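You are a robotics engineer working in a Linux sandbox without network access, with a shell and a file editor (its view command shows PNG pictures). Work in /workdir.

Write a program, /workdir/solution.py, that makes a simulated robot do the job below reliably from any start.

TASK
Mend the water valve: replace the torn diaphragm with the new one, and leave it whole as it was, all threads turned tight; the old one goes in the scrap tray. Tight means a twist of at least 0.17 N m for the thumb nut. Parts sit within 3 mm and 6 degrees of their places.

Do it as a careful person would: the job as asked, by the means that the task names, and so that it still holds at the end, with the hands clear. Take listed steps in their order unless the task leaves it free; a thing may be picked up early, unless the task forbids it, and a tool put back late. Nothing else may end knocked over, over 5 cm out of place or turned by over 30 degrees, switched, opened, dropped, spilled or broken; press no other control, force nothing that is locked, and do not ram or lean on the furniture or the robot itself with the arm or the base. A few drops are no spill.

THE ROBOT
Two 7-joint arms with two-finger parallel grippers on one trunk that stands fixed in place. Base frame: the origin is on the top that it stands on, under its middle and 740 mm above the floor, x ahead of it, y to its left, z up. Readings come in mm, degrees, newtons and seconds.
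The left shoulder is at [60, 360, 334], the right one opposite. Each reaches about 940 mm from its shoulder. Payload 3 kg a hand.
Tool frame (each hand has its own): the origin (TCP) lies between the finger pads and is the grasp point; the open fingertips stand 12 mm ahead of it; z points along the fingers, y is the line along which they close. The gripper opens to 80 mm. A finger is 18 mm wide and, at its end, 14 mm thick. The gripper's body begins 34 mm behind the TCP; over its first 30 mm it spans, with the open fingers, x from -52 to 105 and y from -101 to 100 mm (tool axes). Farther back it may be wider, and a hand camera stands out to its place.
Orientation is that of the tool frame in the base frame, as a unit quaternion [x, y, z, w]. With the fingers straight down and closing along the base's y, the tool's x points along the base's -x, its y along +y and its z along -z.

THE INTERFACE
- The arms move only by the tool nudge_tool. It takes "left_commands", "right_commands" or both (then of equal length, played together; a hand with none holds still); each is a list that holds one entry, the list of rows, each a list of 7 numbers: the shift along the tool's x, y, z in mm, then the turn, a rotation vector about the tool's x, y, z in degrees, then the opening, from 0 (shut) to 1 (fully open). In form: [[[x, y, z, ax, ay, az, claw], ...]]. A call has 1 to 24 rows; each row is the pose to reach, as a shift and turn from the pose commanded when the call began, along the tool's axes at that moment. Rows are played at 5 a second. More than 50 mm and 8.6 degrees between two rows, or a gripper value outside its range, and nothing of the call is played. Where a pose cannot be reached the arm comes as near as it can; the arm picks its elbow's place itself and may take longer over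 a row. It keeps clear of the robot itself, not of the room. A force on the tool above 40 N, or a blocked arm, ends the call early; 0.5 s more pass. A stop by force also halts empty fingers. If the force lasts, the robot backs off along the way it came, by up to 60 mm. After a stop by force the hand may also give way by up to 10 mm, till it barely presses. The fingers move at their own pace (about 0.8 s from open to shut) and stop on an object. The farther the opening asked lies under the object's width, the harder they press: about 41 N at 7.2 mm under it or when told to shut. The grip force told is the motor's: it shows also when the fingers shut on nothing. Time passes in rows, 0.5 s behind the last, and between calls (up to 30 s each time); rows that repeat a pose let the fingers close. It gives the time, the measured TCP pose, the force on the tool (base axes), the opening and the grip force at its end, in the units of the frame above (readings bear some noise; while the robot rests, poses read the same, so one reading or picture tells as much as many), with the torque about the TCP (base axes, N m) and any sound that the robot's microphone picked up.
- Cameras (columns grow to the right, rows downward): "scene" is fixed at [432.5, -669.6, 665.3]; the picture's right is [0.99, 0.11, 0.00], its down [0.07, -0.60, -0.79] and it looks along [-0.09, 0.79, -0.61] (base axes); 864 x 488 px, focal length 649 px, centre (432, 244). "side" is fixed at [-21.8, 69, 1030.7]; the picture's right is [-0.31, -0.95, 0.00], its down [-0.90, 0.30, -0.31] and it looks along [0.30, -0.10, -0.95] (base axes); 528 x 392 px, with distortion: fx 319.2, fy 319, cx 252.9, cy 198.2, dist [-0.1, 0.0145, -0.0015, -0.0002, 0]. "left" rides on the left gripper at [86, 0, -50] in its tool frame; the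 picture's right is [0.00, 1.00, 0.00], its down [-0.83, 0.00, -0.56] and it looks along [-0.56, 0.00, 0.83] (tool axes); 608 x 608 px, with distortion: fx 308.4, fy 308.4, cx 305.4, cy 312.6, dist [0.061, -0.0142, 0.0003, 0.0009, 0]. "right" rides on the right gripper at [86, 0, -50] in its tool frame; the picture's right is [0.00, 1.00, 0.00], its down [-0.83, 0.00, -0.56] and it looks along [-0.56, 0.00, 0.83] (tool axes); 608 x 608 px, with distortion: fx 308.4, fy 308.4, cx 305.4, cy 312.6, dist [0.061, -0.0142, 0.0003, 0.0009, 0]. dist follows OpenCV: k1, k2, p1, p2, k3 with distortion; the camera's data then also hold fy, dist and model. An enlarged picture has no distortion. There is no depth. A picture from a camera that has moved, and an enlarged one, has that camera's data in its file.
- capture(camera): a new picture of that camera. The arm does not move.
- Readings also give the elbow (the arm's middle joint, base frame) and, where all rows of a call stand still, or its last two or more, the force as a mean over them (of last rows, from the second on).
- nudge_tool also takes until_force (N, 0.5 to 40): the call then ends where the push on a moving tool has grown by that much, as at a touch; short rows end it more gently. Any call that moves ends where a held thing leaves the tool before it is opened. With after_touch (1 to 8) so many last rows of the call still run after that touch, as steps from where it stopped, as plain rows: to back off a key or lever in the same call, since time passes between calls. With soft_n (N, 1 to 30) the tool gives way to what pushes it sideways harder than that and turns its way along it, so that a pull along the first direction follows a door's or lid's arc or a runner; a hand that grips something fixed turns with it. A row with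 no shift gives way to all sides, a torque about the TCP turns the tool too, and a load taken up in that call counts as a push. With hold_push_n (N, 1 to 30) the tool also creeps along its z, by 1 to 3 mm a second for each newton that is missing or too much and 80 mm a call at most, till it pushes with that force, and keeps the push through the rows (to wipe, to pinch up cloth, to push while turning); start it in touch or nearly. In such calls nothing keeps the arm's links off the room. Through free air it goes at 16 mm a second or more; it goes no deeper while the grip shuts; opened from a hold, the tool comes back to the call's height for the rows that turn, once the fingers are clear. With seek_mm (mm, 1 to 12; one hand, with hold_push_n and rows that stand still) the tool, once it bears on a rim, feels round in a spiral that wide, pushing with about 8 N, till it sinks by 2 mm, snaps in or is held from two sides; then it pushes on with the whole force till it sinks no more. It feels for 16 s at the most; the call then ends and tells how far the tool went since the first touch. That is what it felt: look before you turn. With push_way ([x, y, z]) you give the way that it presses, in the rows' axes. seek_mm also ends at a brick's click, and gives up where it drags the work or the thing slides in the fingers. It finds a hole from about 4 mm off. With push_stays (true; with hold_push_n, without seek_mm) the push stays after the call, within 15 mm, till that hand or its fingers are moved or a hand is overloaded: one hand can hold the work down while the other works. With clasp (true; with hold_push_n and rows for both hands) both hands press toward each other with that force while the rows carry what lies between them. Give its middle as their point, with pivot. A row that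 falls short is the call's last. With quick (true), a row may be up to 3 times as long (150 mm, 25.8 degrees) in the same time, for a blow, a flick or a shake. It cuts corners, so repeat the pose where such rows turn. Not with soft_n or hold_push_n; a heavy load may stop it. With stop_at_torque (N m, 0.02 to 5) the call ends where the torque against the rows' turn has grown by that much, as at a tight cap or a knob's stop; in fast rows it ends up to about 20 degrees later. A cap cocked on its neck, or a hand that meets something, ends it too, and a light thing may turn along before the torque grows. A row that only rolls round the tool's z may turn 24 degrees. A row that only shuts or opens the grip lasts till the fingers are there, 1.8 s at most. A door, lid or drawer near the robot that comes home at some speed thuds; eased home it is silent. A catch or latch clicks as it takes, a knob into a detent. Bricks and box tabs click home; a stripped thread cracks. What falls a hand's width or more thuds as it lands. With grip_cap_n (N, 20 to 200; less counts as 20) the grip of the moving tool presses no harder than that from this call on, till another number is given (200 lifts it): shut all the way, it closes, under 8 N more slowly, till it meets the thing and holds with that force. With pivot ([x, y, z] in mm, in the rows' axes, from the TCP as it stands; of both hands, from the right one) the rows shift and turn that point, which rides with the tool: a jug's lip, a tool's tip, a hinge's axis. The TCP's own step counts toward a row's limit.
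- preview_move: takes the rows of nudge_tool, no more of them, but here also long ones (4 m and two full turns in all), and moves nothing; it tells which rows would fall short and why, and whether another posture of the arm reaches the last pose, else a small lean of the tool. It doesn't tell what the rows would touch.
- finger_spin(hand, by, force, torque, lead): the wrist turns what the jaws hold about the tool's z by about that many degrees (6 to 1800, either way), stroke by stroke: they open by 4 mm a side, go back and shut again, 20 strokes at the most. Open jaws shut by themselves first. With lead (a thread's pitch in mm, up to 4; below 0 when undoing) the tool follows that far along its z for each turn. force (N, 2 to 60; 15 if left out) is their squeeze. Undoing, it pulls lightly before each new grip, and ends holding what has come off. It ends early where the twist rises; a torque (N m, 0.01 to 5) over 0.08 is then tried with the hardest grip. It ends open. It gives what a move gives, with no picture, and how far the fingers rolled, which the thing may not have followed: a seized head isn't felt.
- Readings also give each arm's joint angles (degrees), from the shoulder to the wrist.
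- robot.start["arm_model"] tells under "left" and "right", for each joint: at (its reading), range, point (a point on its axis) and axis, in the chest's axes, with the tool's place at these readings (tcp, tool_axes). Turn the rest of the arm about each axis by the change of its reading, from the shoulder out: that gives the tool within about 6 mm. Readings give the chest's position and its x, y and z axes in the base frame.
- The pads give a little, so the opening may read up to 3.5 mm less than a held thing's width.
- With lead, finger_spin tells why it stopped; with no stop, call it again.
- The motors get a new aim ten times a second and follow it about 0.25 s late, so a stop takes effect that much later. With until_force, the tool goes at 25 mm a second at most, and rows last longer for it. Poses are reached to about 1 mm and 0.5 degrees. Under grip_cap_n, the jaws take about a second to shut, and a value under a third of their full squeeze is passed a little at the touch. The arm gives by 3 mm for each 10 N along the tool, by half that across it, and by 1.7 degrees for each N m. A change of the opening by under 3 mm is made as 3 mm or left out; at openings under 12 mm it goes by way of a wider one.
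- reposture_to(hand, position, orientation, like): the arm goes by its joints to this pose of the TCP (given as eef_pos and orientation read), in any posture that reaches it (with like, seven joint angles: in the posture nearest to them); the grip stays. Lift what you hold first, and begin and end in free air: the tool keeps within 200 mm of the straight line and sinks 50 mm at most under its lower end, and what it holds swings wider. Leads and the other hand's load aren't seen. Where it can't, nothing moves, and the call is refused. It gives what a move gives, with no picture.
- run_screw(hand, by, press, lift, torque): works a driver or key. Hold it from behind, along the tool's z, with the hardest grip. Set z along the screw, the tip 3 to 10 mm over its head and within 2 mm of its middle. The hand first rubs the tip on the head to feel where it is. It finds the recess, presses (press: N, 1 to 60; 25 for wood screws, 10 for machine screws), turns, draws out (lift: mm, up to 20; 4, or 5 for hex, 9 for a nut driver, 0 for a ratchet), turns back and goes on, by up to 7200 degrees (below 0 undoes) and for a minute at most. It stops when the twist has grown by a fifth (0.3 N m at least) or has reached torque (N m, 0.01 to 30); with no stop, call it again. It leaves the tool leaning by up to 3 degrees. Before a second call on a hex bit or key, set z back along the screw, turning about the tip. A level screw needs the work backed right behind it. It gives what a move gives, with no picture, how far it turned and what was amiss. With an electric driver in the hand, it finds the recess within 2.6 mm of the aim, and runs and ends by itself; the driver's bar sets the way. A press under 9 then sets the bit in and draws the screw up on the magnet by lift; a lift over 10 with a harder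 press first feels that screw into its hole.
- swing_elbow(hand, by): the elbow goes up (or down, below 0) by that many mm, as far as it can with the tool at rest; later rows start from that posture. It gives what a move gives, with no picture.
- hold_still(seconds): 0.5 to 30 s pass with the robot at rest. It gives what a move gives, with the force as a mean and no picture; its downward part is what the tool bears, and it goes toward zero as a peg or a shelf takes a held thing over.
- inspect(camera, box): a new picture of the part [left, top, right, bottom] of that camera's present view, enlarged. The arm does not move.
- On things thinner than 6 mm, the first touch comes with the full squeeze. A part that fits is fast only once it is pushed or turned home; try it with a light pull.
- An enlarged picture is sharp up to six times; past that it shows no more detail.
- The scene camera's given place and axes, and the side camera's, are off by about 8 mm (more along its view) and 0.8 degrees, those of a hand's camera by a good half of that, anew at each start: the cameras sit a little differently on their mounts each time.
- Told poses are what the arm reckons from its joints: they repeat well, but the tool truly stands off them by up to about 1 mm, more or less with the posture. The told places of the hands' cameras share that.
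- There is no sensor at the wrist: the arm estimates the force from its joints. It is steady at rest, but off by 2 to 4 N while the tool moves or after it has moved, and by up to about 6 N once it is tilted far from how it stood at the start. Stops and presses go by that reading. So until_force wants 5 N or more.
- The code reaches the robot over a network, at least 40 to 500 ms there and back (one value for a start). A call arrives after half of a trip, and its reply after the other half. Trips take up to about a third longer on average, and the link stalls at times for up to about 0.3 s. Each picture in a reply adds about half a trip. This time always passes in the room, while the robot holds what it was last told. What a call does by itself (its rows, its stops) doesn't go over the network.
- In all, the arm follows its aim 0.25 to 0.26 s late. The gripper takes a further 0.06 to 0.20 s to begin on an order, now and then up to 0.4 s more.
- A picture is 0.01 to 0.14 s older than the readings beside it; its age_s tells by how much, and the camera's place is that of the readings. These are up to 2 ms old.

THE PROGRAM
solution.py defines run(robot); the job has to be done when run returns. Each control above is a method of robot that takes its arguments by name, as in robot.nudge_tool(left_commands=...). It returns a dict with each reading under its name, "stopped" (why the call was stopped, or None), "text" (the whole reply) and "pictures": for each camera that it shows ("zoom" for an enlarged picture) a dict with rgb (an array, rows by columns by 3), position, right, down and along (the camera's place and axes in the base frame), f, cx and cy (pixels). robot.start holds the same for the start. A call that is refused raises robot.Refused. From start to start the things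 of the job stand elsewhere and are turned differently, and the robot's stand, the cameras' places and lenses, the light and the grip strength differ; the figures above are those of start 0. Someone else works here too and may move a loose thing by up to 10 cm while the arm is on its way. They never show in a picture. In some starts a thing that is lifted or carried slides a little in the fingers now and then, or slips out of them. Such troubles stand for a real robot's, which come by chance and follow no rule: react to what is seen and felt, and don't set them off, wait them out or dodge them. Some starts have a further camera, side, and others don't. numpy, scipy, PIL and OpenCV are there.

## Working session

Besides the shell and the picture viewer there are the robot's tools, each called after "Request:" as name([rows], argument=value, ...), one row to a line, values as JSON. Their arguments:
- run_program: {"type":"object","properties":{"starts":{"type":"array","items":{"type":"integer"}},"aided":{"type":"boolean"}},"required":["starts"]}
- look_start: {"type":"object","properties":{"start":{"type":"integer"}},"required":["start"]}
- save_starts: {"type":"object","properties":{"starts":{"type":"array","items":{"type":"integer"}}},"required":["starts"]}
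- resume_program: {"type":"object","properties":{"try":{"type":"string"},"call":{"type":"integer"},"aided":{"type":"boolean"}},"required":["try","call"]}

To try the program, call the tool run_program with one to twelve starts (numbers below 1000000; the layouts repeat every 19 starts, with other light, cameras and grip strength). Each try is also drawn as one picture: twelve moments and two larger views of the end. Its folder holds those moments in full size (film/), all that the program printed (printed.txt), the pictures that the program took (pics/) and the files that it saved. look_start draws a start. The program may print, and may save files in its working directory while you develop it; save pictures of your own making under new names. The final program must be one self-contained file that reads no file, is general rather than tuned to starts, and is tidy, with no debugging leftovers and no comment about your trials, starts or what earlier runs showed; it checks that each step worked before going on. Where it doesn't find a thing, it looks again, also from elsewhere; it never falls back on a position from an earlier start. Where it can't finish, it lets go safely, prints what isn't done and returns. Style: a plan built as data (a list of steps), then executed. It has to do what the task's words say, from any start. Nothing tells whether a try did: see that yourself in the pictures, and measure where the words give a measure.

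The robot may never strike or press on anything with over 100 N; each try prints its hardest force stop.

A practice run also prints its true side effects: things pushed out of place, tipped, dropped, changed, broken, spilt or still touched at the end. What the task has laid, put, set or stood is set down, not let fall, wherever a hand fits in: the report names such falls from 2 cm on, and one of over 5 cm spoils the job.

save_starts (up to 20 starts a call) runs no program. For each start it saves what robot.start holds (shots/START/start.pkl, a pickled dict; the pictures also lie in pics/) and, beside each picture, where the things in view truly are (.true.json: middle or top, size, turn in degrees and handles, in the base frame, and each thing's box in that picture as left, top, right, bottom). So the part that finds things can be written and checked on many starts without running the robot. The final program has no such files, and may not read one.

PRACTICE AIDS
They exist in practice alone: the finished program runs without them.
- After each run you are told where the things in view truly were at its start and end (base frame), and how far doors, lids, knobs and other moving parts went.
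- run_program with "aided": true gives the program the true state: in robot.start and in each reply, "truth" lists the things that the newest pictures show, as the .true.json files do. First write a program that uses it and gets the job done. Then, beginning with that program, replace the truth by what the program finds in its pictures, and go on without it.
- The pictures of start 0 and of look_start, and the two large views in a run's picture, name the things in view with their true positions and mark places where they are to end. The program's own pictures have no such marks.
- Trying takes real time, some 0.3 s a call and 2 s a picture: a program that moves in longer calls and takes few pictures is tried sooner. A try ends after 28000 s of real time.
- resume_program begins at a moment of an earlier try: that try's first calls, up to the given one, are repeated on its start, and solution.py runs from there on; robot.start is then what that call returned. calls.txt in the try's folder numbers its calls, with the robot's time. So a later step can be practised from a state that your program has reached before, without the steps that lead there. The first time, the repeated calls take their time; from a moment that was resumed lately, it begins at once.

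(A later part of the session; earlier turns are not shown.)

```bash
cd /workdir; cat src/60_job.py
```

```text
# ---------------------------------------------------------------- the steps of the job

STROKE = 258.0                  # degrees that the wrist turns a nut at a time
FEED = PITCH * STROKE / 360     # how far the nut travels in a stroke
TIGHT = 0.3                     # N m that a nut is tried with, well over the 0.17 that it must have
DROP = 50                       # from this height a part is lowered by feel
MOST_LEAN = 72                  # degrees that a hand may lean to set a part down
HOVER = 40                      # from this far the fingers go for a part


@dataclass
class Choice:
    """A pose for the tool, the pose from which it goes straight there, and the width between the pads."""
    hover: np.ndarray
    tool: np.ndarray
    width: float
    slack: float = SLACK

    @property
    def opening(self):
        return min(round(self.width) + self.slack, FULL_OPENING)

    def way_back(self):
        yield self.tool
        yield from between(self.tool, self.hover, 8)


class Job(Bench):
    def clear_hands(self):
        for arm in self.arms.values():
            arm.rest()

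    # ------------------------------------------------------------ getting to know the scene

    def find_valve(self):
        self.use(self.best_arm(WORK_CENTRE))
        self.body.pose, self.frame.pose = pose(WORK_CENTRE + RIM_HEIGHT * UP), pose(WORK_CENTRE)
        for part in self.parts:
            part.pose = self.body.pose @ pose(part.seat)
        for _ in self.lookouts(WORK_CENTRE, CRUISE, (0, -20, 45, 110, 180, -110)):
            whole = Group([*self.valve.members, self.frame])
            if self.find(whole, [self.arm.view()], 260, UNSURE, yaws=span(85, 10)):
                return
        raise Failure("the valve was not found")

    def calibrate(self, arm):
        """Finds how a hand's camera sits on its mount, from views of the valve from all round."""
        self.use(arm)
        centre = self.body.pose[:3, 3] * (1, 1, 0)
        centre += max(0, 15 - arm.ease(centre)) * unit((centre - arm.shoulder) * (1, 1, 0))
        views, seen = [], []
        self.travel(hand_down(centre + 130 * UP, arm.easy_yaw(centre)))
        for angle in span(130, 65):
            arm.wind(angle, FULL_OPENING)
            view = self.close_view(self.valve)
            if self.find(self.valve, [view], 20 if len(views) < 3 else 6, UNSURE, rise=10):
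                views.append(view)
                seen.append(inverse(view.pose) @ self.body.pose)
                arm.mount, at, misfit = solve_mount([view.told for view in views], seen)
                self.note(self.valve, Sighting(at), 0)
        if len(views) < 4 or misfit > 1.0:
            raise Setback(f"the views of the {arm.name} camera do not agree")
        self.frame.pose = pose(at[:3, 3] * (1, 1, 0), yaw_of(at) * UP)
        arm.wind(0, FULL_OPENING)

    def survey(self, *things):
        views = []
        for _ in self.lookouts(WORK_CENTRE - (60, 0, 0), CRUISE, (20, -10, 60, 110, 180, -110)):
            views.append(self.arm.view())
            for thing in things:
                if len(views) > 1 and not thing.sure:
                    thing.pose = pose(WORK_CENTRE)
                    self.find(thing, views[-3:], 420, STANDING, least=0.6, yaws=thing.yaws)
            if all(thing.sure for thing in things):
                break
        for thing in things:
            self.locate(thing)

    def locate(self, thing):
        if not thing.sure:
            self.search(thing)
            if thing in self.parts:
                thing.seated = self.in_place(thing, thing.thread)

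    def offset(self, part):
        """The part's pose as seen from its place in the whole valve."""
        return inverse(self.body.pose @ pose(part.seat)) @ part.pose

    def in_place(self, part, play=0.0):
        """Whether a part is in its place, or at most the play above it."""
        offset = self.offset(part)
        return (length(offset[:2, 3]) < 2.5 and -2.5 < offset[2, 3] < play + 2.5 and tilt_of(offset) < 4
                and (not part.keyed or abs(yaw_of(offset)) < 4))

    def check(self, part):
        """Looks at a part that should be at hand, and finds it if it is not."""
        if part.seated:
            self.look(self.valve)
        part.sure = self.look(part)
        part.seated = part.sure and self.in_place(part, part.thread)
        self.locate(part)

    # ------------------------------------------------------------ picking up and setting down

    def awkwardness(self, tool):
        """Small for a hand that is square to the valve, so that it sees both studs, and has its wrist at ease."""
        easy = hand_down(tool[:3, 3], self.arm.easy_yaw(tool[:3, 3]))
        return 3 * abs(tool[:3, 0] @ self.body.pose[:3, 1]) - tool[:3, 0] @ easy[:3, 0] / 2

    def approach(self, part, choices):
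        """Goes to the hover pose of the first choice that has room, and gives that choice."""
        for margin, options in zip((12, 4), itertools.tee(choices)):
            for choice in options:
                if (all(self.has_room(step, choice.opening, part, margin, leeway) for step in choice.way_back())
                        and self.has_room(choice.hover, choice.opening, self.arm.load, margin)
                        and self.travel(choice.hover, [choice.tool, choice.tool @ pose(-HOVER * UP)])):
                    return choice
        return None

    def holds(self, part):
        """Rows of cost, tool pose and width for the proper holds on a part; those along its axis cost least."""
        holds = list(itertools.islice(part.holds(), 1 if part.seated else None))
        for spin in range(0, 360, 15):
            turn = pose(turn=spin * UP)
            upright = (self.body.pose if part.keyed else part.pose) @ turn @ holds[0][1]
            if not part.keyed or self.arm.posture(upright) is not None:
                cost = self.awkwardness(upright)
                yield from ((lean + cost, part.pose @ turn @ tool, width) for lean, tool, width in holds)

    def choices(self, grips, slack):
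        """The grips from above, the cheapest first, and those last that are like one that came to nothing."""
        def cost(grip):
            return grip[0] + 25 * sum(length(((tried - grip[1]) / (1, 1, 1, 40)).ravel()) < 1 for tried in self.tried)
        return [Choice(tool @ pose(-HOVER * UP), tool, width, slack)
                for _, tool, width in sorted(grips, key=cost) if tool[2, 2] < -0.5]

    def enclose(self, part, goal=None):
        """Brings the open fingers round a part, and gives its width between them."""
        for arm in self.arms_for(part.centre, part.centre if goal is None else goal):
            self.use(arm)
            choice = (self.approach(part, self.choices(self.holds(part), SLACK))
                      or not part.seated and self.approach(part, self.choices(part.pinches(), SLACK // 2)))
            if choice:
                break
        else:
            raise Failure(f"there is no room to grip the {part.name}")
        self.tried.append(choice.tool)
        target = apply(inverse(part.pose), choice.tool[:3, 3])
        if part.seated:
            self.look(self.valve)
        if not self.look(part):
            part.sure = part.seated = False
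            raise Setback(f"the {part.name} is not where it was")
        tool = pose(apply(part.pose, target)) @ turn_only(choice.tool)
        self.arm.open_to(choice.opening)
        self.arm.follow([tool @ pose((10 - HOVER) * UP)], 10)
        if self.arm.feel(tool, force=10) or self.arm.gap(tool) > 4:
            self.back_off()
            raise Setback(f"the fingers did not get to the {part.name}")
        self.arm.settle(tool)
        return choice.width

    def grip(self, part, width):
        opening = self.arm.opening
        self.arm.open_to(0)
        if not width / 3 < self.arm.width < width + 2:
            self.arm.open_to(opening)
            self.back_off()
            raise Setback(f"the fingers missed the {part.name}")
        self.arm.take(part)
        part.seated = False
        if part.soft:
            self.gauge(part)

    def way_out(self, part):
        """The steepest direction in which the hand can take a gripped part from among the other things."""
        others = self.others(part)
        points = apply(self.arm.pose, self.arm.bulk)
        gaps = clearance(points, others)
        points = points[(gaps > 1) & (gaps < HOVER)]
        return max((turn[:3, 2] for turn in ALL_WAYS if turn[2, 2] > 0),
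                   key=lambda way: min(0, clearance(points + steps(0, HOVER, 4)[:, None, None] * way, others).min()))

    def pick(self, part, goal=None):
        if self.arm.load not in (None, part):
            self.set_aside(self.arm.load)
        self.locate(part)
        if part.thread:
            self.unscrew(part)
        if self.arm.load is None:
            seated = part.seated
            self.grip(part, self.enclose(part, goal))
            low = self.arm.pose
            if self.arm.feel(moved(low, (part.lead_in + 4) * UP if seated else HOVER * self.way_out(part)), force=15):
                self.arm.feel(low)
                self.let_go()
                self.check(part)
                raise Setback(f"the {part.name} was caught")

    def back_off(self):
        self.arm.follow([self.arm.pose @ pose(-HOVER * UP)], 15)

    def let_go(self):
        self.arm.release()
        self.arm.open_to(self.arm.width + SLACK)
        self.back_off()

    def free_fingers(self):
        """Lowers whatever the shut fingers may still hold onto what is below, and lets it go."""
        arm = self.arm
        if arm and arm.opening == 0:
            arm.release()
            arm.open_to(0)
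            if arm.width > 2:
                arm.feel(raised(arm.pose, min(0, 16 - arm.pose[2, 3])))
            self.let_go()

    def free_spots(self, part, goal):
        """Poses on the bare table with room for the part and for fingers round it, the handiest first."""
        (height, width), taker = part.hold, self.best_arm(goal)

        def cost(place):
            stretch = max(length(place[:2] - arm.shoulder[:2]) for arm in (self.arm, taker)) - EASY_REACH
            cramp = 200 - self.trunk.distance(place)
            return length(place - part.centre) + 4 * max(0, stretch) + 2 * max(0, cramp) + 1000 * (taker.ease(place) < 15)
        for quarter in (0, 2, 1, 3) if part.keyed else (0,):
            turn = pose(turn=(yaw_of(self.body.pose) + 90 * quarter) * UP)
            footprint = apply(turn, part.skin[::len(part.skin) // 60]) * (1, 1, 0) + 2 * UP
            places, given = WORK_CENTRE + grid(span(240, 12), span(480, 12), [0]), []
            for thing in self.others(part) + self.taken + [self.trunk]:
                places = places[thing.distance(places[:, None] + footprint).min(1) > (32 if thing in self.parts else 18)]
            for place in sorted(places, key=cost):
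                spot = moved(turn, place)
                if (self.arm.ease(place) > 15 and all(length(place - other) > 35 for other in given)
                        and any(self.has_room(spot @ hand_down(height * UP, yaw), width + SLACK, part, 20)
                                for yaw in (0, 180, 135, -135))):
                    given.append(place)
                    yield spot

    def rests(self, part):
        """Poses in which the hand can rest the held part on a top, from the most upright to the easiest."""
        hold, rests = inverse(self.arm.grip), []
        tips = finger_points(round(self.arm.width) + SLACK)
        for tilt in np.unique((180 - tilt_of(hold) - steps(0, MOST_LEAN, 3)).clip(0))[::-1]:
            at = pose(turn=tilt * unit(np.cross(UP, hold[:3, 2])))
            foot = apply(at, part.skin)[:, 2].min()
            lowest = min(foot, apply(at @ hold, tips)[:, 2].min() - 2, apply(at @ hold, PALM)[:, 2].min() - 6)
            if foot - lowest < (12 if part.soft else 1) or not rests:
                rests.insert(0, raised(at, -lowest))
        return rests[:-1:8] + rests[-1:]

    def ways_down(self, part, spot, rest):
        tools = (spot @ pose(turn=yaw * UP) @ rest @ inverse(self.arm.grip) for yaw in part.free_yaws)
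        return [Choice(raised(tool, DROP), tool, self.arm.width) for tool in sorted(tools, key=self.awkwardness)]

    def can_right(self, part, at):
        """Whether a part let go at a pose will stand, or else lie where a leaning hand can take it by its top."""
        place, yaw = at[:3, 3] * (1, 1, 0) + 25 * UP, np.degrees(np.arctan2(at[1, 2], at[0, 2]))
        tools = (hand_down(place, yaw + turn) @ pose(turn=(0, lean, 0)) for turn, lean in ((0, 50), (180, -32)))
        return tilt_of(at) < part.tipping or any(self.has_room(tool, FULL_OPENING, part, 45) for tool in tools)

    def set_down(self, part, tool):
        """Lowers the held part by feel to where the tool has this pose, and lets it go."""
        self.arm.feel(raised(tool, -min(8, apply(tool, PALM)[:, 2].min() - 2)))
        if self.arm.pose[2, 3] > tool[2, 3] + 10:
            self.taken.append(Thing("taken spot", [Cylinder(25, 0, 10)], pose=pose(part.centre * (1, 1, 0))))
            self.arm.follow([raised(tool, DROP)], 15)
            raise Setback(f"something lies where the {part.name} was to go")
        self.let_go()
        self.check(part)

    def set_aside(self, part, goal=None):
        self.pick(part)
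        self.look(part)
        goal = self.body.centre if goal is None else goal
        choices = (choice for rest in self.rests(part) for spot in self.free_spots(part, goal)
                   for choice in self.ways_down(part, spot, rest) if self.can_right(part, choice.tool @ self.arm.grip))
        choice = self.approach(part, choices)
        if choice is None:
            part.sure = False
            self.free_fingers()
            raise Setback(f"there is no free place for the {part.name}")
        self.set_down(part, choice.tool)
        if not part.standing:
            raise Setback(f"the {part.name} does not stand upright yet")

    def scrap(self, part):
        tray = self.tray
        self.locate(tray)
        self.pick(part, tray.centre)
        self.look(part)
        choice = self.approach(part, (choice for rest in reversed(self.rests(part))
                                      for choice in self.ways_down(part, raised(tray.pose, TRAY_FLOOR), rest)))
        if choice is None:
            self.set_aside(part, tray.centre)
            raise Setback(f"the {part.name} has to be gripped anew")
        expected = tray.centre
        tray.sure = self.look(tray)
        if not tray.sure:
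            raise Setback(f"the {tray.name} is not where it was")
        tool = moved(choice.tool, tray.centre - expected)
        self.arm.follow([raised(tool, DROP - 10)], 10)
        self.set_down(part, tool)
        if not self.in_tray(part):
            raise Setback(f"the {part.name} is not in the {tray.name}")

    def in_tray(self, part):
        return (np.abs(apply(inverse(self.tray.pose), part.centre)) < (35, 25, 25)).all()

    # ------------------------------------------------------------ fitting parts

    def line_up(self, part, mate):
        """Brings the held part to just over its place, or over the mate that it goes onto, if it can be seen."""
        for _ in range(3):
            self.look(self.valve)
            if not self.look(part):
                return False
            shift = apply(self.offset(mate), 2 * mate.middle) * (1, 1, 0) if mate else np.zeros(3)
            spin = 0 if part.keyed else yaw_of(self.offset(part))
            goal = self.body.pose @ pose(part.seat + shift + (part.lead_in + 3) * UP, spin * UP)
            miss = length(goal[:3, 3] - part.pose[:3, 3])
            self.arm.settle(goal @ inverse(self.arm.grip))
            if miss < 1.2:
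                break
        return True

    def lower_home(self, part, mate):
        """Lowers the held part into its place, feeling round if it does not go. Tells whether it went."""
        arm = self.arm
        for attempt in range(4):
            if not self.line_up(part, mate):
                break
            over, down = arm.pose, -self.body.pose[:3, 2]
            arm.feel(moved(over, (part.lead_in + 6 - part.thread) * down))
            if self.offset(part)[2, 3] > part.thread + 1.5:
                arm.press(down, seek=attempt)
            if self.offset(part)[2, 3] < part.thread + 1.5:
                return True
            arm.settle(over, 5)
        return False

    def review(self, part, *under):
        """Looks at the uppermost part in the open valve, on which something may have fallen."""
        self.use(self.best_arm(self.body.centre))
        self.travel(hand_down(self.body.pose[:3, 3] + 80 * UP, self.arm.easy_yaw(self.body.centre)))
        self.check(part)
        if not part.seated:
            self.fit(part, *under)
        self.disturbed = False

    def fit(self, part, *under):
        """Puts a part in its place, on the parts that must lie under it (the uppermost first)."""
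        if self.arm.load is not part:
            self.locate(part)
            if part.seated:
                return
            if not part.standing:
                self.set_aside(part)
            if under and self.disturbed:
                self.review(*under)
        self.pick(part, self.body.centre)
        arm = self.arm
        tools = (self.landing(part) @ pose(turn=yaw * UP) @ inverse(arm.grip) for yaw in part.free_yaws)
        choices = [Choice(raised(tool, part.lead_in - part.thread + 13), tool, arm.width)
                   for tool in sorted(tools, key=self.awkwardness) if tilt_of(tool) > 148]
        if not (self.approach(part, choices) and self.lower_home(part, under[0] if under else None)):
            self.set_aside(part)
            raise Setback(f"the {part.name} has to be gripped anew")
        self.let_go()
        part.seated = True
        self.check(part)
        if not part.seated:
            raise Setback(f"the {part.name} does not sit in its place")

    # ------------------------------------------------------------ the thumb nuts

    def turn_nut(self, nut, way, travel):
        """Turns a nut down (way 1) or up (way -1) stroke by stroke, and ends with the fingers open round it.

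        Going down, the fingers squeeze so gently that they slide round the nut once it is home.
        """
        arm, width = self.arm, nut.hold[1]
        arm.open_to(width + SLACK, gently=way > 0)
        for _ in range(int(max(travel, 0) / FEED + 1.7)):
            sink = min(way * FEED, max(0, self.offset(nut)[2, 3]))
            arm.wind(-way * STROKE / 2, width + SLACK)
            if way > 0:
                arm.open_to(width - 9, gently=True)
            if arm.roll(way * STROKE, width - 9, sink):
                break
            nut.pose = nut.pose @ pose(-sink * UP)
        arm.open_to(width + SLACK)

    def unscrew(self, nut):
        self.locate(nut)
        if not nut.seated:
            return
        width = self.enclose(nut)
        arm = self.arm
        self.turn_nut(nut, -1, nut.thread - self.offset(nut)[2, 3])
        nut.pose = raised(nut.pose, nut.thread - self.offset(nut)[2, 3])
        arm.feel(raised(arm.pose, nut.pose[2, 3] + nut.hold[0] - arm.pose[2, 3]), force=10)
        self.grip(nut, width)
        low = arm.pose
        stuck = arm.feel(raised(low, 5), force=8)
        self.look(self.valve)
        self.look(nut)
        if stuck or self.offset(nut)[2, 3] < nut.thread + 2.5:
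            arm.feel(low)
            self.let_go()
            nut.seated = True
            raise Setback(f"the {nut.name} is still on its thread")

    def tighten(self, nut):
        self.locate(nut)
        if not nut.seated:
            self.fit(nut)
        self.enclose(nut)
        self.turn_nut(nut, 1, 1.25 * self.offset(nut)[2, 3])
        self.arm.wind(0, self.arm.opening)
        tight = any(self.arm.meets_twist(TIGHT) for _ in range(3))
        self.back_off()
        self.check(nut)
        if not (tight and self.in_place(nut)):
            raise Setback(f"the {nut.name} is not tight yet")

    # ------------------------------------------------------------ the last look

    def check_scrap(self, part):
        self.use(self.best_arm(self.tray.centre))
        place = self.tray.centre * (1, 1, 0)
        next(self.lookouts(place, 120, self.arm.easy_yaw(place) + span(90, 45)), None)
        self.tray.sure = self.look(self.tray)
        self.check(part)
        self.locate(self.tray)
        if not self.in_tray(part):
            self.scrap(part)


PLAN = [
    (Job.clear_hands,),
    (Job.find_valve,),
    (Job.calibrate, "left"),
    (Job.calibrate, "right"),
    (Job.survey, "leaflet", "scrap tray", "new diaphragm"),
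    (Job.unscrew, "first nut"),
    (Job.set_aside, "first nut"),
    (Job.unscrew, "second nut"),
    (Job.set_aside, "second nut"),
    (Job.set_aside, "cover"),
    (Job.set_aside, "push plate"),
    (Job.scrap, "torn diaphragm"),
    (Job.fit, "new diaphragm"),
    (Job.fit, "push plate", "new diaphragm"),
    (Job.fit, "cover", "push plate", "new diaphragm"),
    (Job.fit, "first nut"),
    (Job.tighten, "first nut"),
    (Job.fit, "second nut"),
    (Job.tighten, "second nut"),
    (Job.tighten, "first nut"),
    (Job.check_scrap, "torn diaphragm"),
    (Job.withdraw,),
]
ATTEMPTS = 15


def describe(step):
    return " ".join([step[0].__name__.replace("_", " "), *step[1:2]])


def take_step(job, step):
    named = {item.name: item for item in [*job.things, *job.arms.values()]}
    job.tried.clear()
    for _ in range(ATTEMPTS):
        try:
            if job.arm and not job.arm.load:
                job.free_fingers()
            return step[0](job, *(named[name] for name in step[1:]))
        except Setback as setback:
            print(f"{describe(step)}: {setback}")
            job.disturbed = True
    raise Failure("too many setbacks")


def give_up(job, robot):
    """Sets down what is held and takes the hands away, as far as that can be done."""
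    load = job.arm and job.arm.load
    for step in ([(Job.set_aside, load.name)] if load else []) + [(Job.free_fingers,), (Job.withdraw,)]:
        try:
            take_step(job, step)
        except (Failure, robot.Refused) as failure:
            print(f"{describe(step)}: {failure}")


def run(robot):
    job = Job(robot)
    for index, step in enumerate(PLAN):
        try:
            take_step(job, step)
        except (Failure, robot.Refused) as failure:
            print(f"Stopped: {failure}. Not done: {'; '.join(map(describe, PLAN[index:]))}.")
            give_up(job, robot)
            return
    print("The valve is mended.")
```

```bash
cd /workdir; cat src/30_vision.py
```

```text
# ---------------------------------------------------------------- seeing

TINTS = {  # hue, how far from it, least and most saturation
    "any": (0, 180, 0, 1), "grey": (0, 180, 0, 0.3),
    "red": (0, 18, 0.4, 1), "orange": (24, 13, 0.48, 1), "brass": (45, 20, 0.3, 1)}
DIRECTIONS = 8    # edges are sorted into this many directions
COARSE = 4        # pixels to a cell of a depth map
GOOD = 0.5        # share of a thing's outline that has to be found in a picture

# How far a thing may be from where it is expected: mm along and degrees about its own axes.
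STANDING = (20, 20, 0.2, 0.1, 0.1, 10)
SEATED = (3, 3, 1, 1, 1, 2)
HELD = (2, 2, 2, 3, 3, 4)
UNSURE = (20, 20, 10, 2, 2, 10)
ANYHOW = (5, 5, 5, 15, 15, 15)

# Turns that point z every way, some 20 degrees apart.
ALL_WAYS = [pose(turn=heading * UP) @ pose(turn=(tilt, 0, 0)) for tilt in range(0, 181, 20)
            for heading in np.arange(0, 360, 360 / max(1, round(18 * np.sin(np.radians(tilt)))))]


class View:
    """A picture of a hand camera. The mount is the camera's true pose in its told frame."""

    def __init__(self, picture, mount, white, blockers):
        self.told = pose(picture["position"])
        axes = np.array([picture["right"], picture["down"], picture["along"]]).T
        self.told[:3, :3] = Rotation.from_matrix(axes).as_matrix()
        self.mount, self.blockers = mount, blockers
        self.focal = np.array([picture["f"], picture.get("fy", picture["f"])])
        self.principal = np.array([picture["cx"], picture["cy"]]) - 0.5
        self.distortion = np.array(picture.get("dist", np.zeros(5)), float)
        image = picture["rgb"] / white
        self.image = cv2.GaussianBlur((image * (115 / image.mean())).astype(np.float32), (0, 0), 0.8)
        self.size = np.array(self.image.shape[1::-1])

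    @property
    def pose(self):
        return self.told @ self.mount

    @property
    def eye(self):
        return self.pose[:3, 3]

    def scale(self, point):
        """Pixels to a millimetre at a point."""
        return self.focal[0] / length(point - self.eye)

    def project(self, points):
        """Pixels and depths of points."""
        local = apply(inverse(self.pose), points)
        depth = np.maximum(local[..., 2], 1e-3)
        x, y = np.clip(local[..., 0] / depth, -3, 3), np.clip(local[..., 1] / depth, -3, 3)
        if self.distortion.any():
            k1, k2, p1, p2, k3 = self.distortion
            r = np.minimum(x * x + y * y, 2.2)
            gain = 1 + r * (k1 + r * (k2 + r * k3)) + 2 * p1 * y + 2 * p2 * x
            x, y = x * gain + p2 * r, y * gain + p1 * r
        return np.stack([x, y], -1) * self.focal + self.principal, depth

    def normals(self, points, tangents):
        along = unit(self.project(points + 0.1 * tangents)[0] - self.project(points)[0])
        return along[:, ::-1] * (-1, 1)

    def depth_map(self, things):
        """Depth of the nearest of these things, or of the hand's own fingers, over the picture."""
        columns, rows = self.size // COARSE
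        pixels = (grid(range(rows), range(columns))[:, ::-1] + 0.5) * COARSE
        flat = cv2.undistortPoints(((pixels - self.principal) / self.focal)[None], np.eye(3), self.distortion)
        ways = np.c_[flat.reshape(-1, 2), np.ones(len(pixels))] @ self.pose[:3, :3].T
        depths, directions = np.full(len(ways), np.inf), unit(ways)
        for thing in things:
            near = length(np.cross(directions, thing.centre - self.eye)) < thing.radius
            depths[near] = np.minimum(depths[near], thing.entry(thing.pose, self.eye, ways[near]))
        return depths.reshape(rows, columns)

    @cached_property
    def gradients(self):
        return gradients_of(self.image)

    @cached_property
    def grain(self):
        """The gradient that noise alone gives."""
        return max(0.35, np.percentile(np.hypot(*map(length, self.gradients))[::3, ::3], 35))

    def tinted(self, tint):
        """A mask of the pixels that have a tint."""
        hue, saturation, _ = cv2.split(cv2.cvtColor(self.image + 4, cv2.COLOR_RGB2HSV))
        middle, spread, least, most = TINTS[tint]
        return np.uint8((np.abs((hue - middle + 180) % 360 - 180) <= spread) & (least <= saturation) & (saturation <= most))


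class Clues:
    """The gradients of a view that tell of a thing, and the zone where its edges may lie."""

    def __init__(self, view, thing):
        mask = view.tinted(thing.tint)
        self.zone, self.grain, self.gradients = cv2.dilate(mask, np.ones((7, 7))), view.grain, view.gradients
        if thing.plain:
            self.gradients = gradients_of(cv2.GaussianBlur(np.float32(np.dstack([50 * mask] * 3)), (0, 0), 1.5))

    def edges(self):
        """Edge pixels in the zone, and the direction bin of every pixel."""
        strongest = np.hypot(*self.gradients).argmax(2)[..., None]
        dx, dy = (np.take_along_axis(gradient, strongest, 2)[..., 0] for gradient in self.gradients)
        found = cv2.Canny((dx * 50).astype(np.int16), (dy * 50).astype(np.int16),
                          50 * (0.6 + self.grain), 50 * (1.5 + 2 * self.grain), L2gradient=True)
        return found * self.zone > 0, direction_bin(dx, dy)


def gradients_of(image):
    return [cv2.Sobel(image, cv2.CV_32F, dx, 1 - dx) / 8 for dx in (1, 0)]


def direction_bin(dx, dy):
    return np.round(np.arctan2(dy, dx) / np.pi * DIRECTIONS).astype(int) % DIRECTIONS


@dataclass
class Sighting:
    pose: np.ndarray
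    support: float = 0.0   # share of the edges in view that lie on edges of the picture
    in_view: float = 0.0   # share of the outline that is in view
    evidence: float = 0.0  # grows with the length of the picture's edges that the pose accounts for

    @property
    def merit(self):
        return self.support * min(1.0, 0.4 + 1.5 * self.in_view)

    def __lt__(self, other):
        return self.merit < other.merit


class Finder:
    """Finds one thing in some views, given the other things that may hide it."""

    def __init__(self, thing, views, others):
        self.thing, self.views, self.others = thing, views, others
        self.depths = {view: view.depth_map(others + view.blockers) for view in views}
        self.clues = {view: Clues(view, thing) for view in views}

    def visible(self, view, points):
        """Whole pixels of points, and which of them are in the picture and not hidden."""
        pixels, depth = view.project(points)
        inside = ((pixels > 3) & (pixels < view.size - 5)).all(-1)
        x, y = np.moveaxis(np.where(inside[..., None], pixels + 0.5, 0).astype(int), -1, 0)
        front = self.depths[view][y // COARSE, x // COARSE]
        return x, y, inside & (depth * (1 - 6 / view.focal[0]) - 3 < front)

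    @cached_property
    def fresh_edges(self):
        """For each view the edges of the thing's tint, by direction, that no other thing accounts for."""
        result = {}
        for view in self.views:
            found, direction = self.clues[view].edges()
            known = np.zeros((DIRECTIONS,) + found.shape, np.uint8)
            for other in self.others:
                points, tangents = other.outline(other.pose, view.eye, max(0.5, 2.5 / view.scale(other.centre)))
                x, y, shown = self.visible(view, points)
                for shift in (-1, 0, 1):
                    bins = (direction_bin(*view.normals(points, tangents).T) + shift) % DIRECTIONS
                    known[bins[shown], y[shown], x[shown]] = 1
            result[view] = np.array([found & (direction == index) & ~cv2.dilate(layer, np.ones((5, 5))).astype(bool)
                                     for index, layer in enumerate(known)])
        return result

    @cached_property
    def edge_distances(self):
        return {view: np.array([cv2.distanceTransform((~layer).astype(np.uint8), cv2.DIST_L2, 3)
                                for layer in edges | np.roll(edges, 1, 0) | np.roll(edges, -1, 0)])
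                for view, edges in self.fresh_edges.items()}

    def likely_centres(self, centres, count):
        """Those centres round which all views show fresh edges in all directions."""
        total, weight = np.zeros(len(centres)), np.full(len(centres), 0.5)
        for view, edges in self.fresh_edges.items():
            x, y, shown = self.visible(view, centres)
            reach = (0.9 * self.thing.radius * view.scale(centres) + 2).astype(int)
            (x0, x1), (y0, y1) = (np.clip([at - reach, at + reach], 0, size) for at, size in zip((x, y), view.size))
            for layer in edges:
                sums = cv2.integral(layer.astype(np.uint8))
                inside = sums[y1, x1] - sums[y0, x1] - sums[y1, x0] + sums[y0, x0]
                total += shown * np.tanh(inside / (0.6 * reach)) / DIRECTIONS
            weight += shown
        return centres[np.argsort(-total / weight)[:count]]

    def rank(self, centres, turns, step, count):
        """The best distinct poses among all that put the thing's middle at a centre with one of the turns."""
        thing = self.thing
        hits, tries = np.zeros((2, len(turns), len(centres)))
        cells = np.unique(np.round((centres - centres.mean(0))[:, :2] / max(110, thing.radius)), axis=0,
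                          return_inverse=True)[1].ravel()
        for cell, (index, turn), view in itertools.product(np.unique(cells), enumerate(turns), self.views):
            members = cells == cell
            middle = centres[members].mean(0)
            points, tangents = thing.outline(pose(middle) @ turn @ pose(-thing.middle), view.eye, thing.radius / 5)
            x, y, shown = self.visible(view, centres[members, None] + (points - middle))
            gaps = self.edge_distances[view][direction_bin(*view.normals(points, tangents).T), y, x].clip(max=1e3)
            hits[index, members] += (shown / (1 + (gaps / max(1.5, 0.7 * step * view.scale(middle))) ** 2)).sum(1)
            tries[index, members] += 0.75 * shown.sum(1) + 0.25 * len(points)
        scores, best = hits / (tries + 1), []
        rotations = np.array(turns)[:, :3, :3].reshape(-1, 9)
        while len(best) < count and scores.max() > 0:
            index, place = np.unravel_index(scores.argmax(), scores.shape)
            best.append(pose(centres[place]) @ turns[index] @ pose(-thing.middle))
            alike = length(rotations - rotations[index]) < 0.6
            scores[np.ix_(alike, length(centres - centres[place]) < 2.5 * step)] = 0
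        return best

    def match(self, view, at, reach):
        """Pairs the outline at a pose with the picture's edges within reach (pixels) of it."""
        scale = view.scale(apply(at, self.thing.middle))
        points, tangents = self.thing.outline(at, view.eye, max(self.thing.radius / 40, 4 / scale))
        shown = self.visible(view, points)[2]
        points, tangents = points[shown], tangents[shown]
        if not len(points):
            return points, np.zeros((0, 2)), np.zeros(0), np.zeros(0), len(shown)
        normals, offsets = view.normals(points, tangents), span(reach + 1, 0.5)
        along = normals[:, ::-1] * (1, -1)
        probes = view.project(points)[0][:, None] + offsets[:, None] * normals[:, None]
        dx, dy = (sum(cv2.remap(gradient, (probes + shift * along[:, None]).astype(np.float32), None, cv2.INTER_CUBIC)
                      for shift in (-1, 1)) / 2 for gradient in self.clues[view].gradients)
        across, lengthwise = (length(dx * way[:, :1, None] + dy * way[:, 1:, None]) for way in (normals, along))
        before, here, after = across[:, :-2], across[:, 1:-1], across[:, 2:]
        peaks = (here > before) & (here >= after) & (here > 0.5 + 1.3 * view.grain) & (here > 2 * lengthwise[:, 1:-1])
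        zone = cv2.remap(self.clues[view].zone, probes[:, 1:-1].astype(np.float32), None, cv2.INTER_NEAREST)
        strength = zone * peaks * here / (here + 2 + 2 * view.grain)
        pick = np.arange(len(points)), (strength * np.exp(-(offsets[1:-1] / reach) ** 2)).argmax(1)
        bend = np.minimum(before[pick] - 2 * here[pick] + after[pick], -1e-6)
        gaps = offsets[1:-1][pick[1]] + np.clip(0.25 * (before[pick] - after[pick]) / bend, -0.5, 0.5)
        return points, normals, gaps, strength[pick], len(shown)

    def fit(self, start, spread, reach):
        """Draws a pose onto the edges, from reach (mm) away.

        The spread tells how far (mm, degrees; own axes) the thing may plausibly be from the start.
        """
        at, stiffness = start, np.diag(1 / np.square(np.array(spread, float)))
        for share in (1, 0.7, 0.45, 0.25, 0.12, 0, 0):
            offset = inverse(start) @ at
            matrix, pull = stiffness.copy(), -stiffness @ np.r_[offset[:3, 3], turn_of(offset)]
            on_edge = shown = total = 0
            for view in self.views:
                scale = view.scale(apply(at, self.thing.middle))
                pixels = max(2.0, (5 if self.thing.plain else 0.4) * scale, share * reach * scale)
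                points, normals, gaps, strength, count = self.match(view, at, pixels)
                levers = np.radians(points - at[:3, 3])
                shifts = [0 * points + axis for axis in at[:3, :3].T] + [np.cross(axis, levers) for axis in at[:3, :3].T]
                slopes = ((view.project(points + 0.1 * np.array(shifts))[0] - view.project(points)[0]) * normals).sum(2) * 10
                weights = strength / (1 + (gaps / (0.3 * pixels)) ** 2) ** 2 / (0.3 * pixels) ** 2 / 4
                matrix += slopes * weights @ slopes.T
                pull += slopes @ (weights * gaps)
                on_edge += ((strength > 0) & (np.abs(gaps) < 0.5 * pixels)).sum()
                shown, total = shown + len(points), total + count
            change = np.linalg.solve(matrix, pull)
            at = at @ pose(change[:3], change[3:])
        support = on_edge / (shown + 3)
        return Sighting(at, support, shown / (total + 1), on_edge * support ** 2)

    def near(self, guess, reach, spread, yaws=(0,), rolls=(0,), rise=0.0):
        """The best sighting within reach (mm) beside a guess, and within rise above or below it."""
        step = min(reach / 4, self.thing.radius / 12)
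        centres = apply(guess, self.thing.middle) + grid(span(reach, step), span(reach, step), span(rise, step))
        if len(centres) > 3000:
            centres = self.likely_centres(centres, 3000)
        turns = [pose(turn=yaw * UP) @ turn_only(guess) @ pose(turn=(roll, 0, 0)) for yaw in yaws for roll in rolls]
        starts = self.rank(centres, turns, step, 4 if reach < 25 else 10)
        best = max(self.fit(start, spread, 1.5 * step) for start in [guess] + starts)
        if step > 2.5:
            finer = self.near(best.pose, step, spread, span(3 * (len(yaws) > 1), 1.5), rise=min(rise, step))
            return max(best, finer)
        for _ in range(2):
            best = max(best, self.fit(best.pose, spread, 3))
        return best

    def any_way(self, place, reach):
        """The best sighting within reach (mm) of a place on the table, however the part lies there.

        Its round core is found first, and then its turn about the core's axis.
        """
        part, core = self.thing, Finder(self.thing.core, self.views, self.others)
        step = core.thing.radius / 5.5
        centres = place + grid(span(reach, step), span(reach, step), np.arange(7, 115, step))
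        gaps = clearance(centres, self.others)
        centres = core.likely_centres(centres[(gaps > -4) & (gaps < core.thing.radius)], 4000)
        nudges = [pose(turn=turn) for turn in grid(span(8, 8), span(8, 8), [0])]
        sightings = [Sighting(part.pose)]
        for start in core.rank(centres, ALL_WAYS, step, 16):
            around = apply(start, part.middle) + grid(*[span(step, step / 3)] * 3)
            for at in core.rank(around, [turn_only(start) @ nudge for nudge in nudges], step / 2, 1):
                at = core.fit(at, ANYHOW, step).pose
                spins = [turn_only(at) @ pose(turn=yaw * UP) for yaw in part.yaws]
                sightings += [self.fit(spun, ANYHOW, step / 2) for spun in self.rank(apply(at, [part.middle]), spins, step / 2, 1)]
        return max(sightings, key=lambda seen: seen.evidence * (clearance(apply(seen.pose, part.skin), self.others).min() > -5))


def solve_mount(told, seen):
    """The camera's mount and the valve's pose from its told poses and the valve as seen from each; and the misfit."""
    first = told[0] @ seen[0]

    def errors(x):
        mount, at = pose(x[:3], x[3:6]), first @ pose(x[6:9], x[9:])
        offsets = [inverse(at) @ camera @ mount @ valve for camera, valve in zip(told, seen)]
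        return np.concatenate([offset[:3, 3] for offset in offsets] + [turn_of(offset) for offset in offsets]
                              + [x[:3] / 30, x[3:6] / 2, [10 * (at[2, 3] - RIM_HEIGHT)]])

    x = least_squares(errors, np.zeros(12), loss="soft_l1", f_scale=0.5).x
    return pose(x[:3], x[3:6]), first @ pose(x[6:9], x[9:]), length(errors(x)[:3 * len(told)]) / len(told) ** 0.5
```

```bash
cd /workdir; dev/ev 020 151 200; cat dev/pv; cat dev/build.py; cat dev/sub.py
```

```text
--- 020_start151
scrap torn diaphragm: the torn diaphragm has to be gripped anew
scrap torn diaphragm: the torn diaphragm has to be gripped anew
scrap torn diaphragm: the torn diaphragm has to be gripped anew
scrap torn diaphragm: the torn diaphragm has to be gripped anew
scrap torn diaphragm: the torn diaphragm has to be gripped anew
scrap torn diaphragm: the torn diaphragm has to be gripped anew
scrap torn diaphragm: the torn diaphragm has to be gripped anew
scrap torn diaphragm: the torn diaphragm has to be gripped anew
scrap torn diaphragm: the torn diaphragm has to be gripped anew
tighten first nut: the first nut is not tight yet
tighten first nut: the first nut was caught
tighten first nut: the first nut was caught
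tighten first nut: the first nut is not tight yet
tighten first nut: the first nut was caught
tighten first nut: the first nut is not tight yet
tighten first nut: the first nut was caught
The valve is mended.
END call 2745 t 2311.7 wall 3531
#!/bin/bash
# calls from..to, previews summed up
dev/lb $1 $2 $3 260 | sed -E 's/ F \[[^]]*\]//; s/ n[0-9]+ \[[^]]*\]//; s/\{.hand.: .(left|right).\} //' | awk '/preview/{k=$0; sub(/.*preview \(row [0-9]+: /,"",k); sub(/; short by[^;]*/,"",k); k=substr(k,1,70); c[k]++; next} {for(k in c) print "   [" c[k] "x " k "]"; delete c; print} END{for(k in c) print "   [" c[k] "x " k "]"}' | cut -c1-${4:-150}
import sys,glob,base64,pickle
src=''.join(open(f).read() for f in sorted(glob.glob('/workdir/src/*.py')))
a=dict(x.split('=') for x in sys.argv[1:] if '=' in x)
if 'clean' not in sys.argv:
    res=None
    if 'state' in a:
        raw=open(a['state'],'rb').read(); res=base64.b64encode(raw).decode(); print('resume at call',pickle.loads(raw)['n'])
    src+=f'\nRESUME={res!r}\nSTOP={a.get("stop",0)}\n'+(open(a['extra']).read() if 'extra' in a else '')+open('/workdir/dev/harness.py').read()
open('/workdir/solution.py','w').write(src); compile(src,'s','exec'); print(src.count('\n'),'lines')
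def sub(p,*pairs):
    p='/workdir/src/'+p; s=open(p).read()
    for a,b in zip(pairs[::2],pairs[1::2]):
        assert a in s,a
        s=s.replace(a,b)
    open(p,'w').write(s)
def cut(p,a,b,new):
    p='/workdir/src/'+p; s=open(p).read(); i=s.index(a); j=s.index(b,i) if b else len(s)
    open(p,'w').write(s[:i]+new+s[j:])
```

```bash
cd /workdir; python dev/build.py; grep -n "STEP\|first nut" runs/020_start151/printed.txt | cut -c1-220 | tail -40; cat dev/harness.py | head -120; ls runs/020_start151 | head -40
```

```text
1760 lines
190:== STEP 11 scrap torn diaphragm call 197 t 421.2 wall 573
2274:== STEP 12 fit new diaphragm call 2301 t 1521.7 wall 2499
2305:== STEP 13 fit push plate call 2334 t 1576.7 wall 2548
2334:== STEP 14 fit cover call 2367 t 1618.1 wall 2591
2365:== STEP 15 fit first nut call 2400 t 1661.9 wall 2644
2372:  see#2409 first nut: [ 279.51 -132.9    -0.07] [ -0.01  -0.09 179.65] moved [ 0.09 -0.03 -0.07] sup 0.85 view 1.00 merit 0.85 (0.2s)
2383:  see#2421 first nut: [279.68 -52.09  82.03] [ -0.76   2.17 134.27] moved [ 0.82 -0.27  0.1 ] sup 0.89 view 0.96 merit 0.89 (0.2s)
2386:  see#2424 first nut: [279.35 -50.63  72.7 ] [ -0.65   2.03 134.27] moved [0.02 0.22 0.47] sup 0.86 view 0.96 merit 0.86 (0.2s)
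2393:  see#2431 first nut: [279.67 -53.08  57.63] [ -0.09  -1.14 134.1 ] moved [ 0.49  0.35 -0.36] sup 0.89 view 1.00 merit 0.89 (0.2s)
2394:== STEP 16 tighten first nut call 2431 t 1712.0 wall 2692
2397:  see#2436 first nut: [279.6  -53.09  57.73] [ -0.05  -1.11 134.03] moved [0.01 0.13 0.02] sup 0.89 view 1.00 merit 0.89 (0.2s)
2444:  see#2483 first nut: [279.83 -53.17  51.76] [ -0.01  -1.36 134.34] moved [0.81 0.65 0.7 ] sup 0.89 view 1.00 merit 0.89 (0.3s)
2445:== STEP 17 fit second nut call 2483 t 1835.5 wall 2877
2481:== STEP 18 tighten second nut call 2521 t 1895.4 wall 2936
2535:== STEP 19 tighten first nut call 2576 t 2028.1 wall 3157
2543:  see#2586 first nut: [279.42 -53.06  51.5 ] [  0.16  -1.44 133.27] moved [ 0.29  0.67 -1.51] sup 0.88 view 1.00 merit 0.88 (0.3s)
2560:  see#2603 first nut: [279.7  -53.18  51.69] [  0.15  -1.58 133.37] moved [0.08 0.05 0.03] sup 0.86 view 1.00 merit 0.86 (0.3s)
2561:tighten first nut: the first nut is not tight yet
2563:  see#2607 first nut: [279.25 -52.85  51.73] [  0.81  -1.7  133.37] moved [-0.45  0.33  0.04] sup 0.85 view 1.00 merit 0.85 (0.3s)
2576:  see#2620 first nut: [279.37 -52.63  52.09] [  0.56  -1.18 133.38] moved [ 0.05 -0.23 -0.04] sup 0.86 view 1.00 merit 0.86 (0.3s)
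2577:tighten first nut: the first nut was caught
2579:  see#2624 first nut: [278.86 -52.68  51.97] [  0.95  -0.91 133.38] moved [-0.51 -0.05 -0.11] sup 0.86 view 1.00 merit 0.86 (0.3s)
2589:  see#2634 first nut: [279.   -52.9   51.51] [  1.09  -1.49 133.53] moved [ 0.38 -0.33 -0.66] sup 0.88 view 1.00 merit 0.88 (0.3s)
2590:tighten first nut: the first nut was caught
2593:  see#2639 first nut: [278.87 -53.27  51.71] [  1.08  -0.86 133.8 ] moved [-0.1  -0.43  0.25] sup 0.89 view 1.00 merit 0.89 (0.3s)
2610:  see#2656 first nut: [279.63 -53.05  51.69] [  0.59  -1.7  133.69] moved [0.65 0.32 0.05] sup 0.89 view 1.00 merit 0.89 (0.3s)
2611:tighten first nut: the first nut is not tight yet
2613:  see#2660 first nut: [279.77 -53.61  51.54] [ -0.09  -0.87 133.69] moved [ 0.13 -0.56 -0.15] sup 0.77 view 1.00 merit 0.77 (0.3s)
2623:  see#2670 first nut: [279.52 -53.38  51.45] [ -0.2   -1.1  133.69] moved [-0.05  0.13 -0.39] sup 0.79 view 1.00 merit 0.79 (0.3s)
2624:tighten first nut: the first nut was caught
2627:  see#2675 first nut: [279.46 -53.32  51.63] [  0.07  -1.31 133.54] moved [ 0.23 -0.06  0.29] sup 0.87 view 1.00 merit 0.87 (0.3s)
2644:  see#2692 first nut: [279.48 -53.22  51.81] [  0.13  -1.62 133.52] moved [0.04 0.19 0.03] sup 0.87 view 1.00 merit 0.87 (0.2s)
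2645:tighten first nut: the first nut is not tight yet
2648:  see#2697 first nut: [278.79 -53.53  51.38] [  0.78  -0.5  133.53] moved [-0.69 -0.32 -0.43] sup 0.76 view 1.00 merit 0.76 (0.3s)
2661:  see#2710 first nut: [279.03 -53.57  51.31] [  0.81  -0.53 133.62] moved [ 0.6   0.06 -0.27] sup 0.80 view 1.00 merit 0.80 (0.3s)
2662:tighten first nut: the first nut was caught
2665:  see#2715 first nut: [278.77 -53.4   51.6 ] [  1.06  -0.82 134.07] moved [-0.34  0.2   0.37] sup 0.88 view 1.00 merit 0.88 (0.3s)
2682:  see#2732 first nut: [279.25 -53.12  51.49] [  0.86  -1.62 133.72] moved [ 0.4   0.15 -0.01] sup 0.87 view 1.00 merit 0.87 (0.3s)
2683:== STEP 20 check scrap torn diaphragm call 2732 t 2292.6 wall 3517
2691:== STEP 21 withdraw call 2741 t 2300.2 wall 3525

# ======== dev harness
import time as _t, pickle as _p, base64 as _b, traceback as _tb
np.set_printoptions(precision=2,suppress=True,linewidth=220)
def ps(T): return f"{T[:3,3]} {turn_of(T)}"
class _R:
    def __init__(s,r): s.r=r; s.n=0; s.t=0; s.w=_t.time(); s.Refused=r.Refused; s.start=r.start; s.truth=None
    def __getattr__(s,name):
        def call(**kw):
            out=getattr(s.r,name)(**kw); s.n+=1; s.t=out.get('time_s',s.t); s.truth=out.get('truth') or s.truth
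            h='left' if 'left_commands' in kw or kw.get('hand')=='left' else 'right'
            o={k:v for k,v in kw.items() if 'commands' not in k and k not in('like','orientation','position','push_way')}
            rows=kw.get(h+'_commands',[[[0]]])[0]
            if name=='preview_move':
                if 'every row' not in out['text']: print(f'   #{s.n} preview',out['text'][:400].replace('\n',' '))
            elif h+'_eef_pos' in out:
                R=Rotation.from_quat(out[h+'_orientation']).as_matrix()
                print(f"   #{s.n} t{s.t} {name[:5]} {h[0]} n{len(rows)} {np.round(rows[-1],1).tolist()} {o or ''} -> {out[h+'_eef_pos']} yaw {np.degrees(np.arctan2(-R[1,0],-R[0,0])):.1f} lean {np.degrees(np.arccos(min(1,-R[2,2]))):.1f} w {out[h+'_width']} g {out[h+'_grip_force']} F {out[h+'_contact_force']} Tz {out[h+'_ft_torque'][2]} q {np.round(out[h+'_joint angles']).astype(int).tolist()} {(out['stopped'] or '')[:60]}",*[l for l in out['text'].split('\n') if not l.startswith(('left_','right_','chest','time_s','stopped'))])
            return out
        return call
_run=run
def run(robot):
    R=_R(robot); LOG=[]
    near=Finder.near
    def mynear(f,guess,*a,**k):
        t=_t.time(); f.depth=getattr(f,'depth',0)+1; s=near(f,guess,*a,**k); f.depth-=1
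        if f.depth: return s
        print(f'  see#{R.n} {f.thing.name}{"*" if isinstance(f.thing,Group) else ""}: {ps(s.pose)} moved {s.pose[:3,3]-guess[:3,3]} sup {s.support:.2f} view {s.in_view:.2f} merit {s.merit:.2f} ({_t.time()-t:.1f}s)')
        return s
    Finder.near=mynear
    gauge=Bench.gauge
    def mygauge(j,p): gauge(j,p); print(f'  gauge#{R.n} {np.linalg.det(p.squash):.2f}')
    Bench.gauge=mygauge
    scan=Bench.scan
    def myscan(j,thing,point,reach,height):
        t=_t.time(); k=len(LOG); s=scan(j,thing,point,reach,height); c=apply(s.pose,thing.middle)
        tr=[(np.round(x['centre']).tolist(),x.get('tilt')) for x in R.truth or [] if thing.name.split()[-1] in x['name'] and (thing.name.split()[-1]!='diaphragm' or thing.name==x['name'])]
        print(f"SCAN {thing.name}|{[e['n'] for e in LOG[k:]]}|{np.round(point).tolist()}|{reach}| -> {np.round(c)} tilt {tilt_of(s.pose):.0f} merit {s.merit:.2f} truth {min(tr,key=lambda x:length(x[0]-c),default=None)} ({_t.time()-t:.0f}s)")
        return s
    Bench.scan=myscan
    view=Arm.view
    def myview(a,*x):
        v=view(a,*x)
        LOG.append(dict(n=R.n,arm=a.name,pose=a.pose,width=a.width,mount=a.mount,white=a.white,load=a.load and a.load.name,things={t.name:(t.pose,t.sure,getattr(t,'seated',None)) for t in J[0].things},zoom=bool(x),truth=R.truth,squash=a.load and a.load.squash))
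        _p.dump(LOG,open('views.pkl','wb'))
        return v
    Arm.view=myview
    J=R.J=[]; init=Job.__init__
    def myinit(j,r):
        if RESUME:
            st=_p.loads(_b.b64decode(RESUME)); now=robot.start; R.start=st['start']; R.n=st['n']
            for p in R.start['pictures'].values(): p['rgb']=np.zeros((608,608,3),np.uint8)
        init(j,r); J.append(j)
        if RESUME:
            N={t.name:t for t in j.things}
            for t in j.things: t.pose,t.sure,t.seated=st['things'][t.name]
            for k,a in j.arms.items():
                a.__dict__.update(st['arms'][k]); a.load=N.get(a.load); a.read(now)
            j.arm=j.arms.get(st['arm']); j.__dict__.update(st.get('more',{})); del PLAN[:st['step']]; K[0]=st['step']
        if STOP: del PLAN[STOP-K[0]:]
    Job.__init__=myinit
    global take_step
    ts=take_step; K=[0]
    def take_step(j,step):
        print(f'== STEP {K[0]} {describe(step)} call {R.n} t {R.t} wall {_t.time()-R.w:.0f}')
        start={k:v for k,v in R.start.items() if k!='pictures'}; start['pictures']={h:{k:v for k,v in R.start['pictures'][h].items() if k!='rgb'} for h in('left','right')}
        _p.dump(dict(start=start,n=R.n,step=K[0],arm=j.arm and j.arm.name,things={t.name:(t.pose,t.sure,getattr(t,'seated',None)) for t in j.things},
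            arms={k:dict(load=a.load and a.load.name,grip=a.grip,load_width=a.load_width,opening=a.opening,mount=a.mount,white=a.white) for k,a in j.arms.items()}),open(f'state{K[0]}.pkl','wb'))
        K[0]+=1
        return ts(j,step)
    try: _run(R)
    except Exception: print(_tb.format_exc())
    print(f'END call {R.n} t {R.t} wall {_t.time()-R.w:.0f}'); print('\n'*3200+f'last step {K[0]-1}'*0)
calls.txt
film
film.png
pics
printed.txt
solution.py
state0.pkl
state1.pkl
state10.pkl
state11.pkl
state12.pkl
state13.pkl
state14.pkl
state15.pkl
state16.pkl
state17.pkl
state18.pkl
state19.pkl
state2.pkl
state20.pkl
state21.pkl
state3.pkl
state4.pkl
state5.pkl
state6.pkl
state7.pkl
state8.pkl
state9.pkl
views.pkl
```

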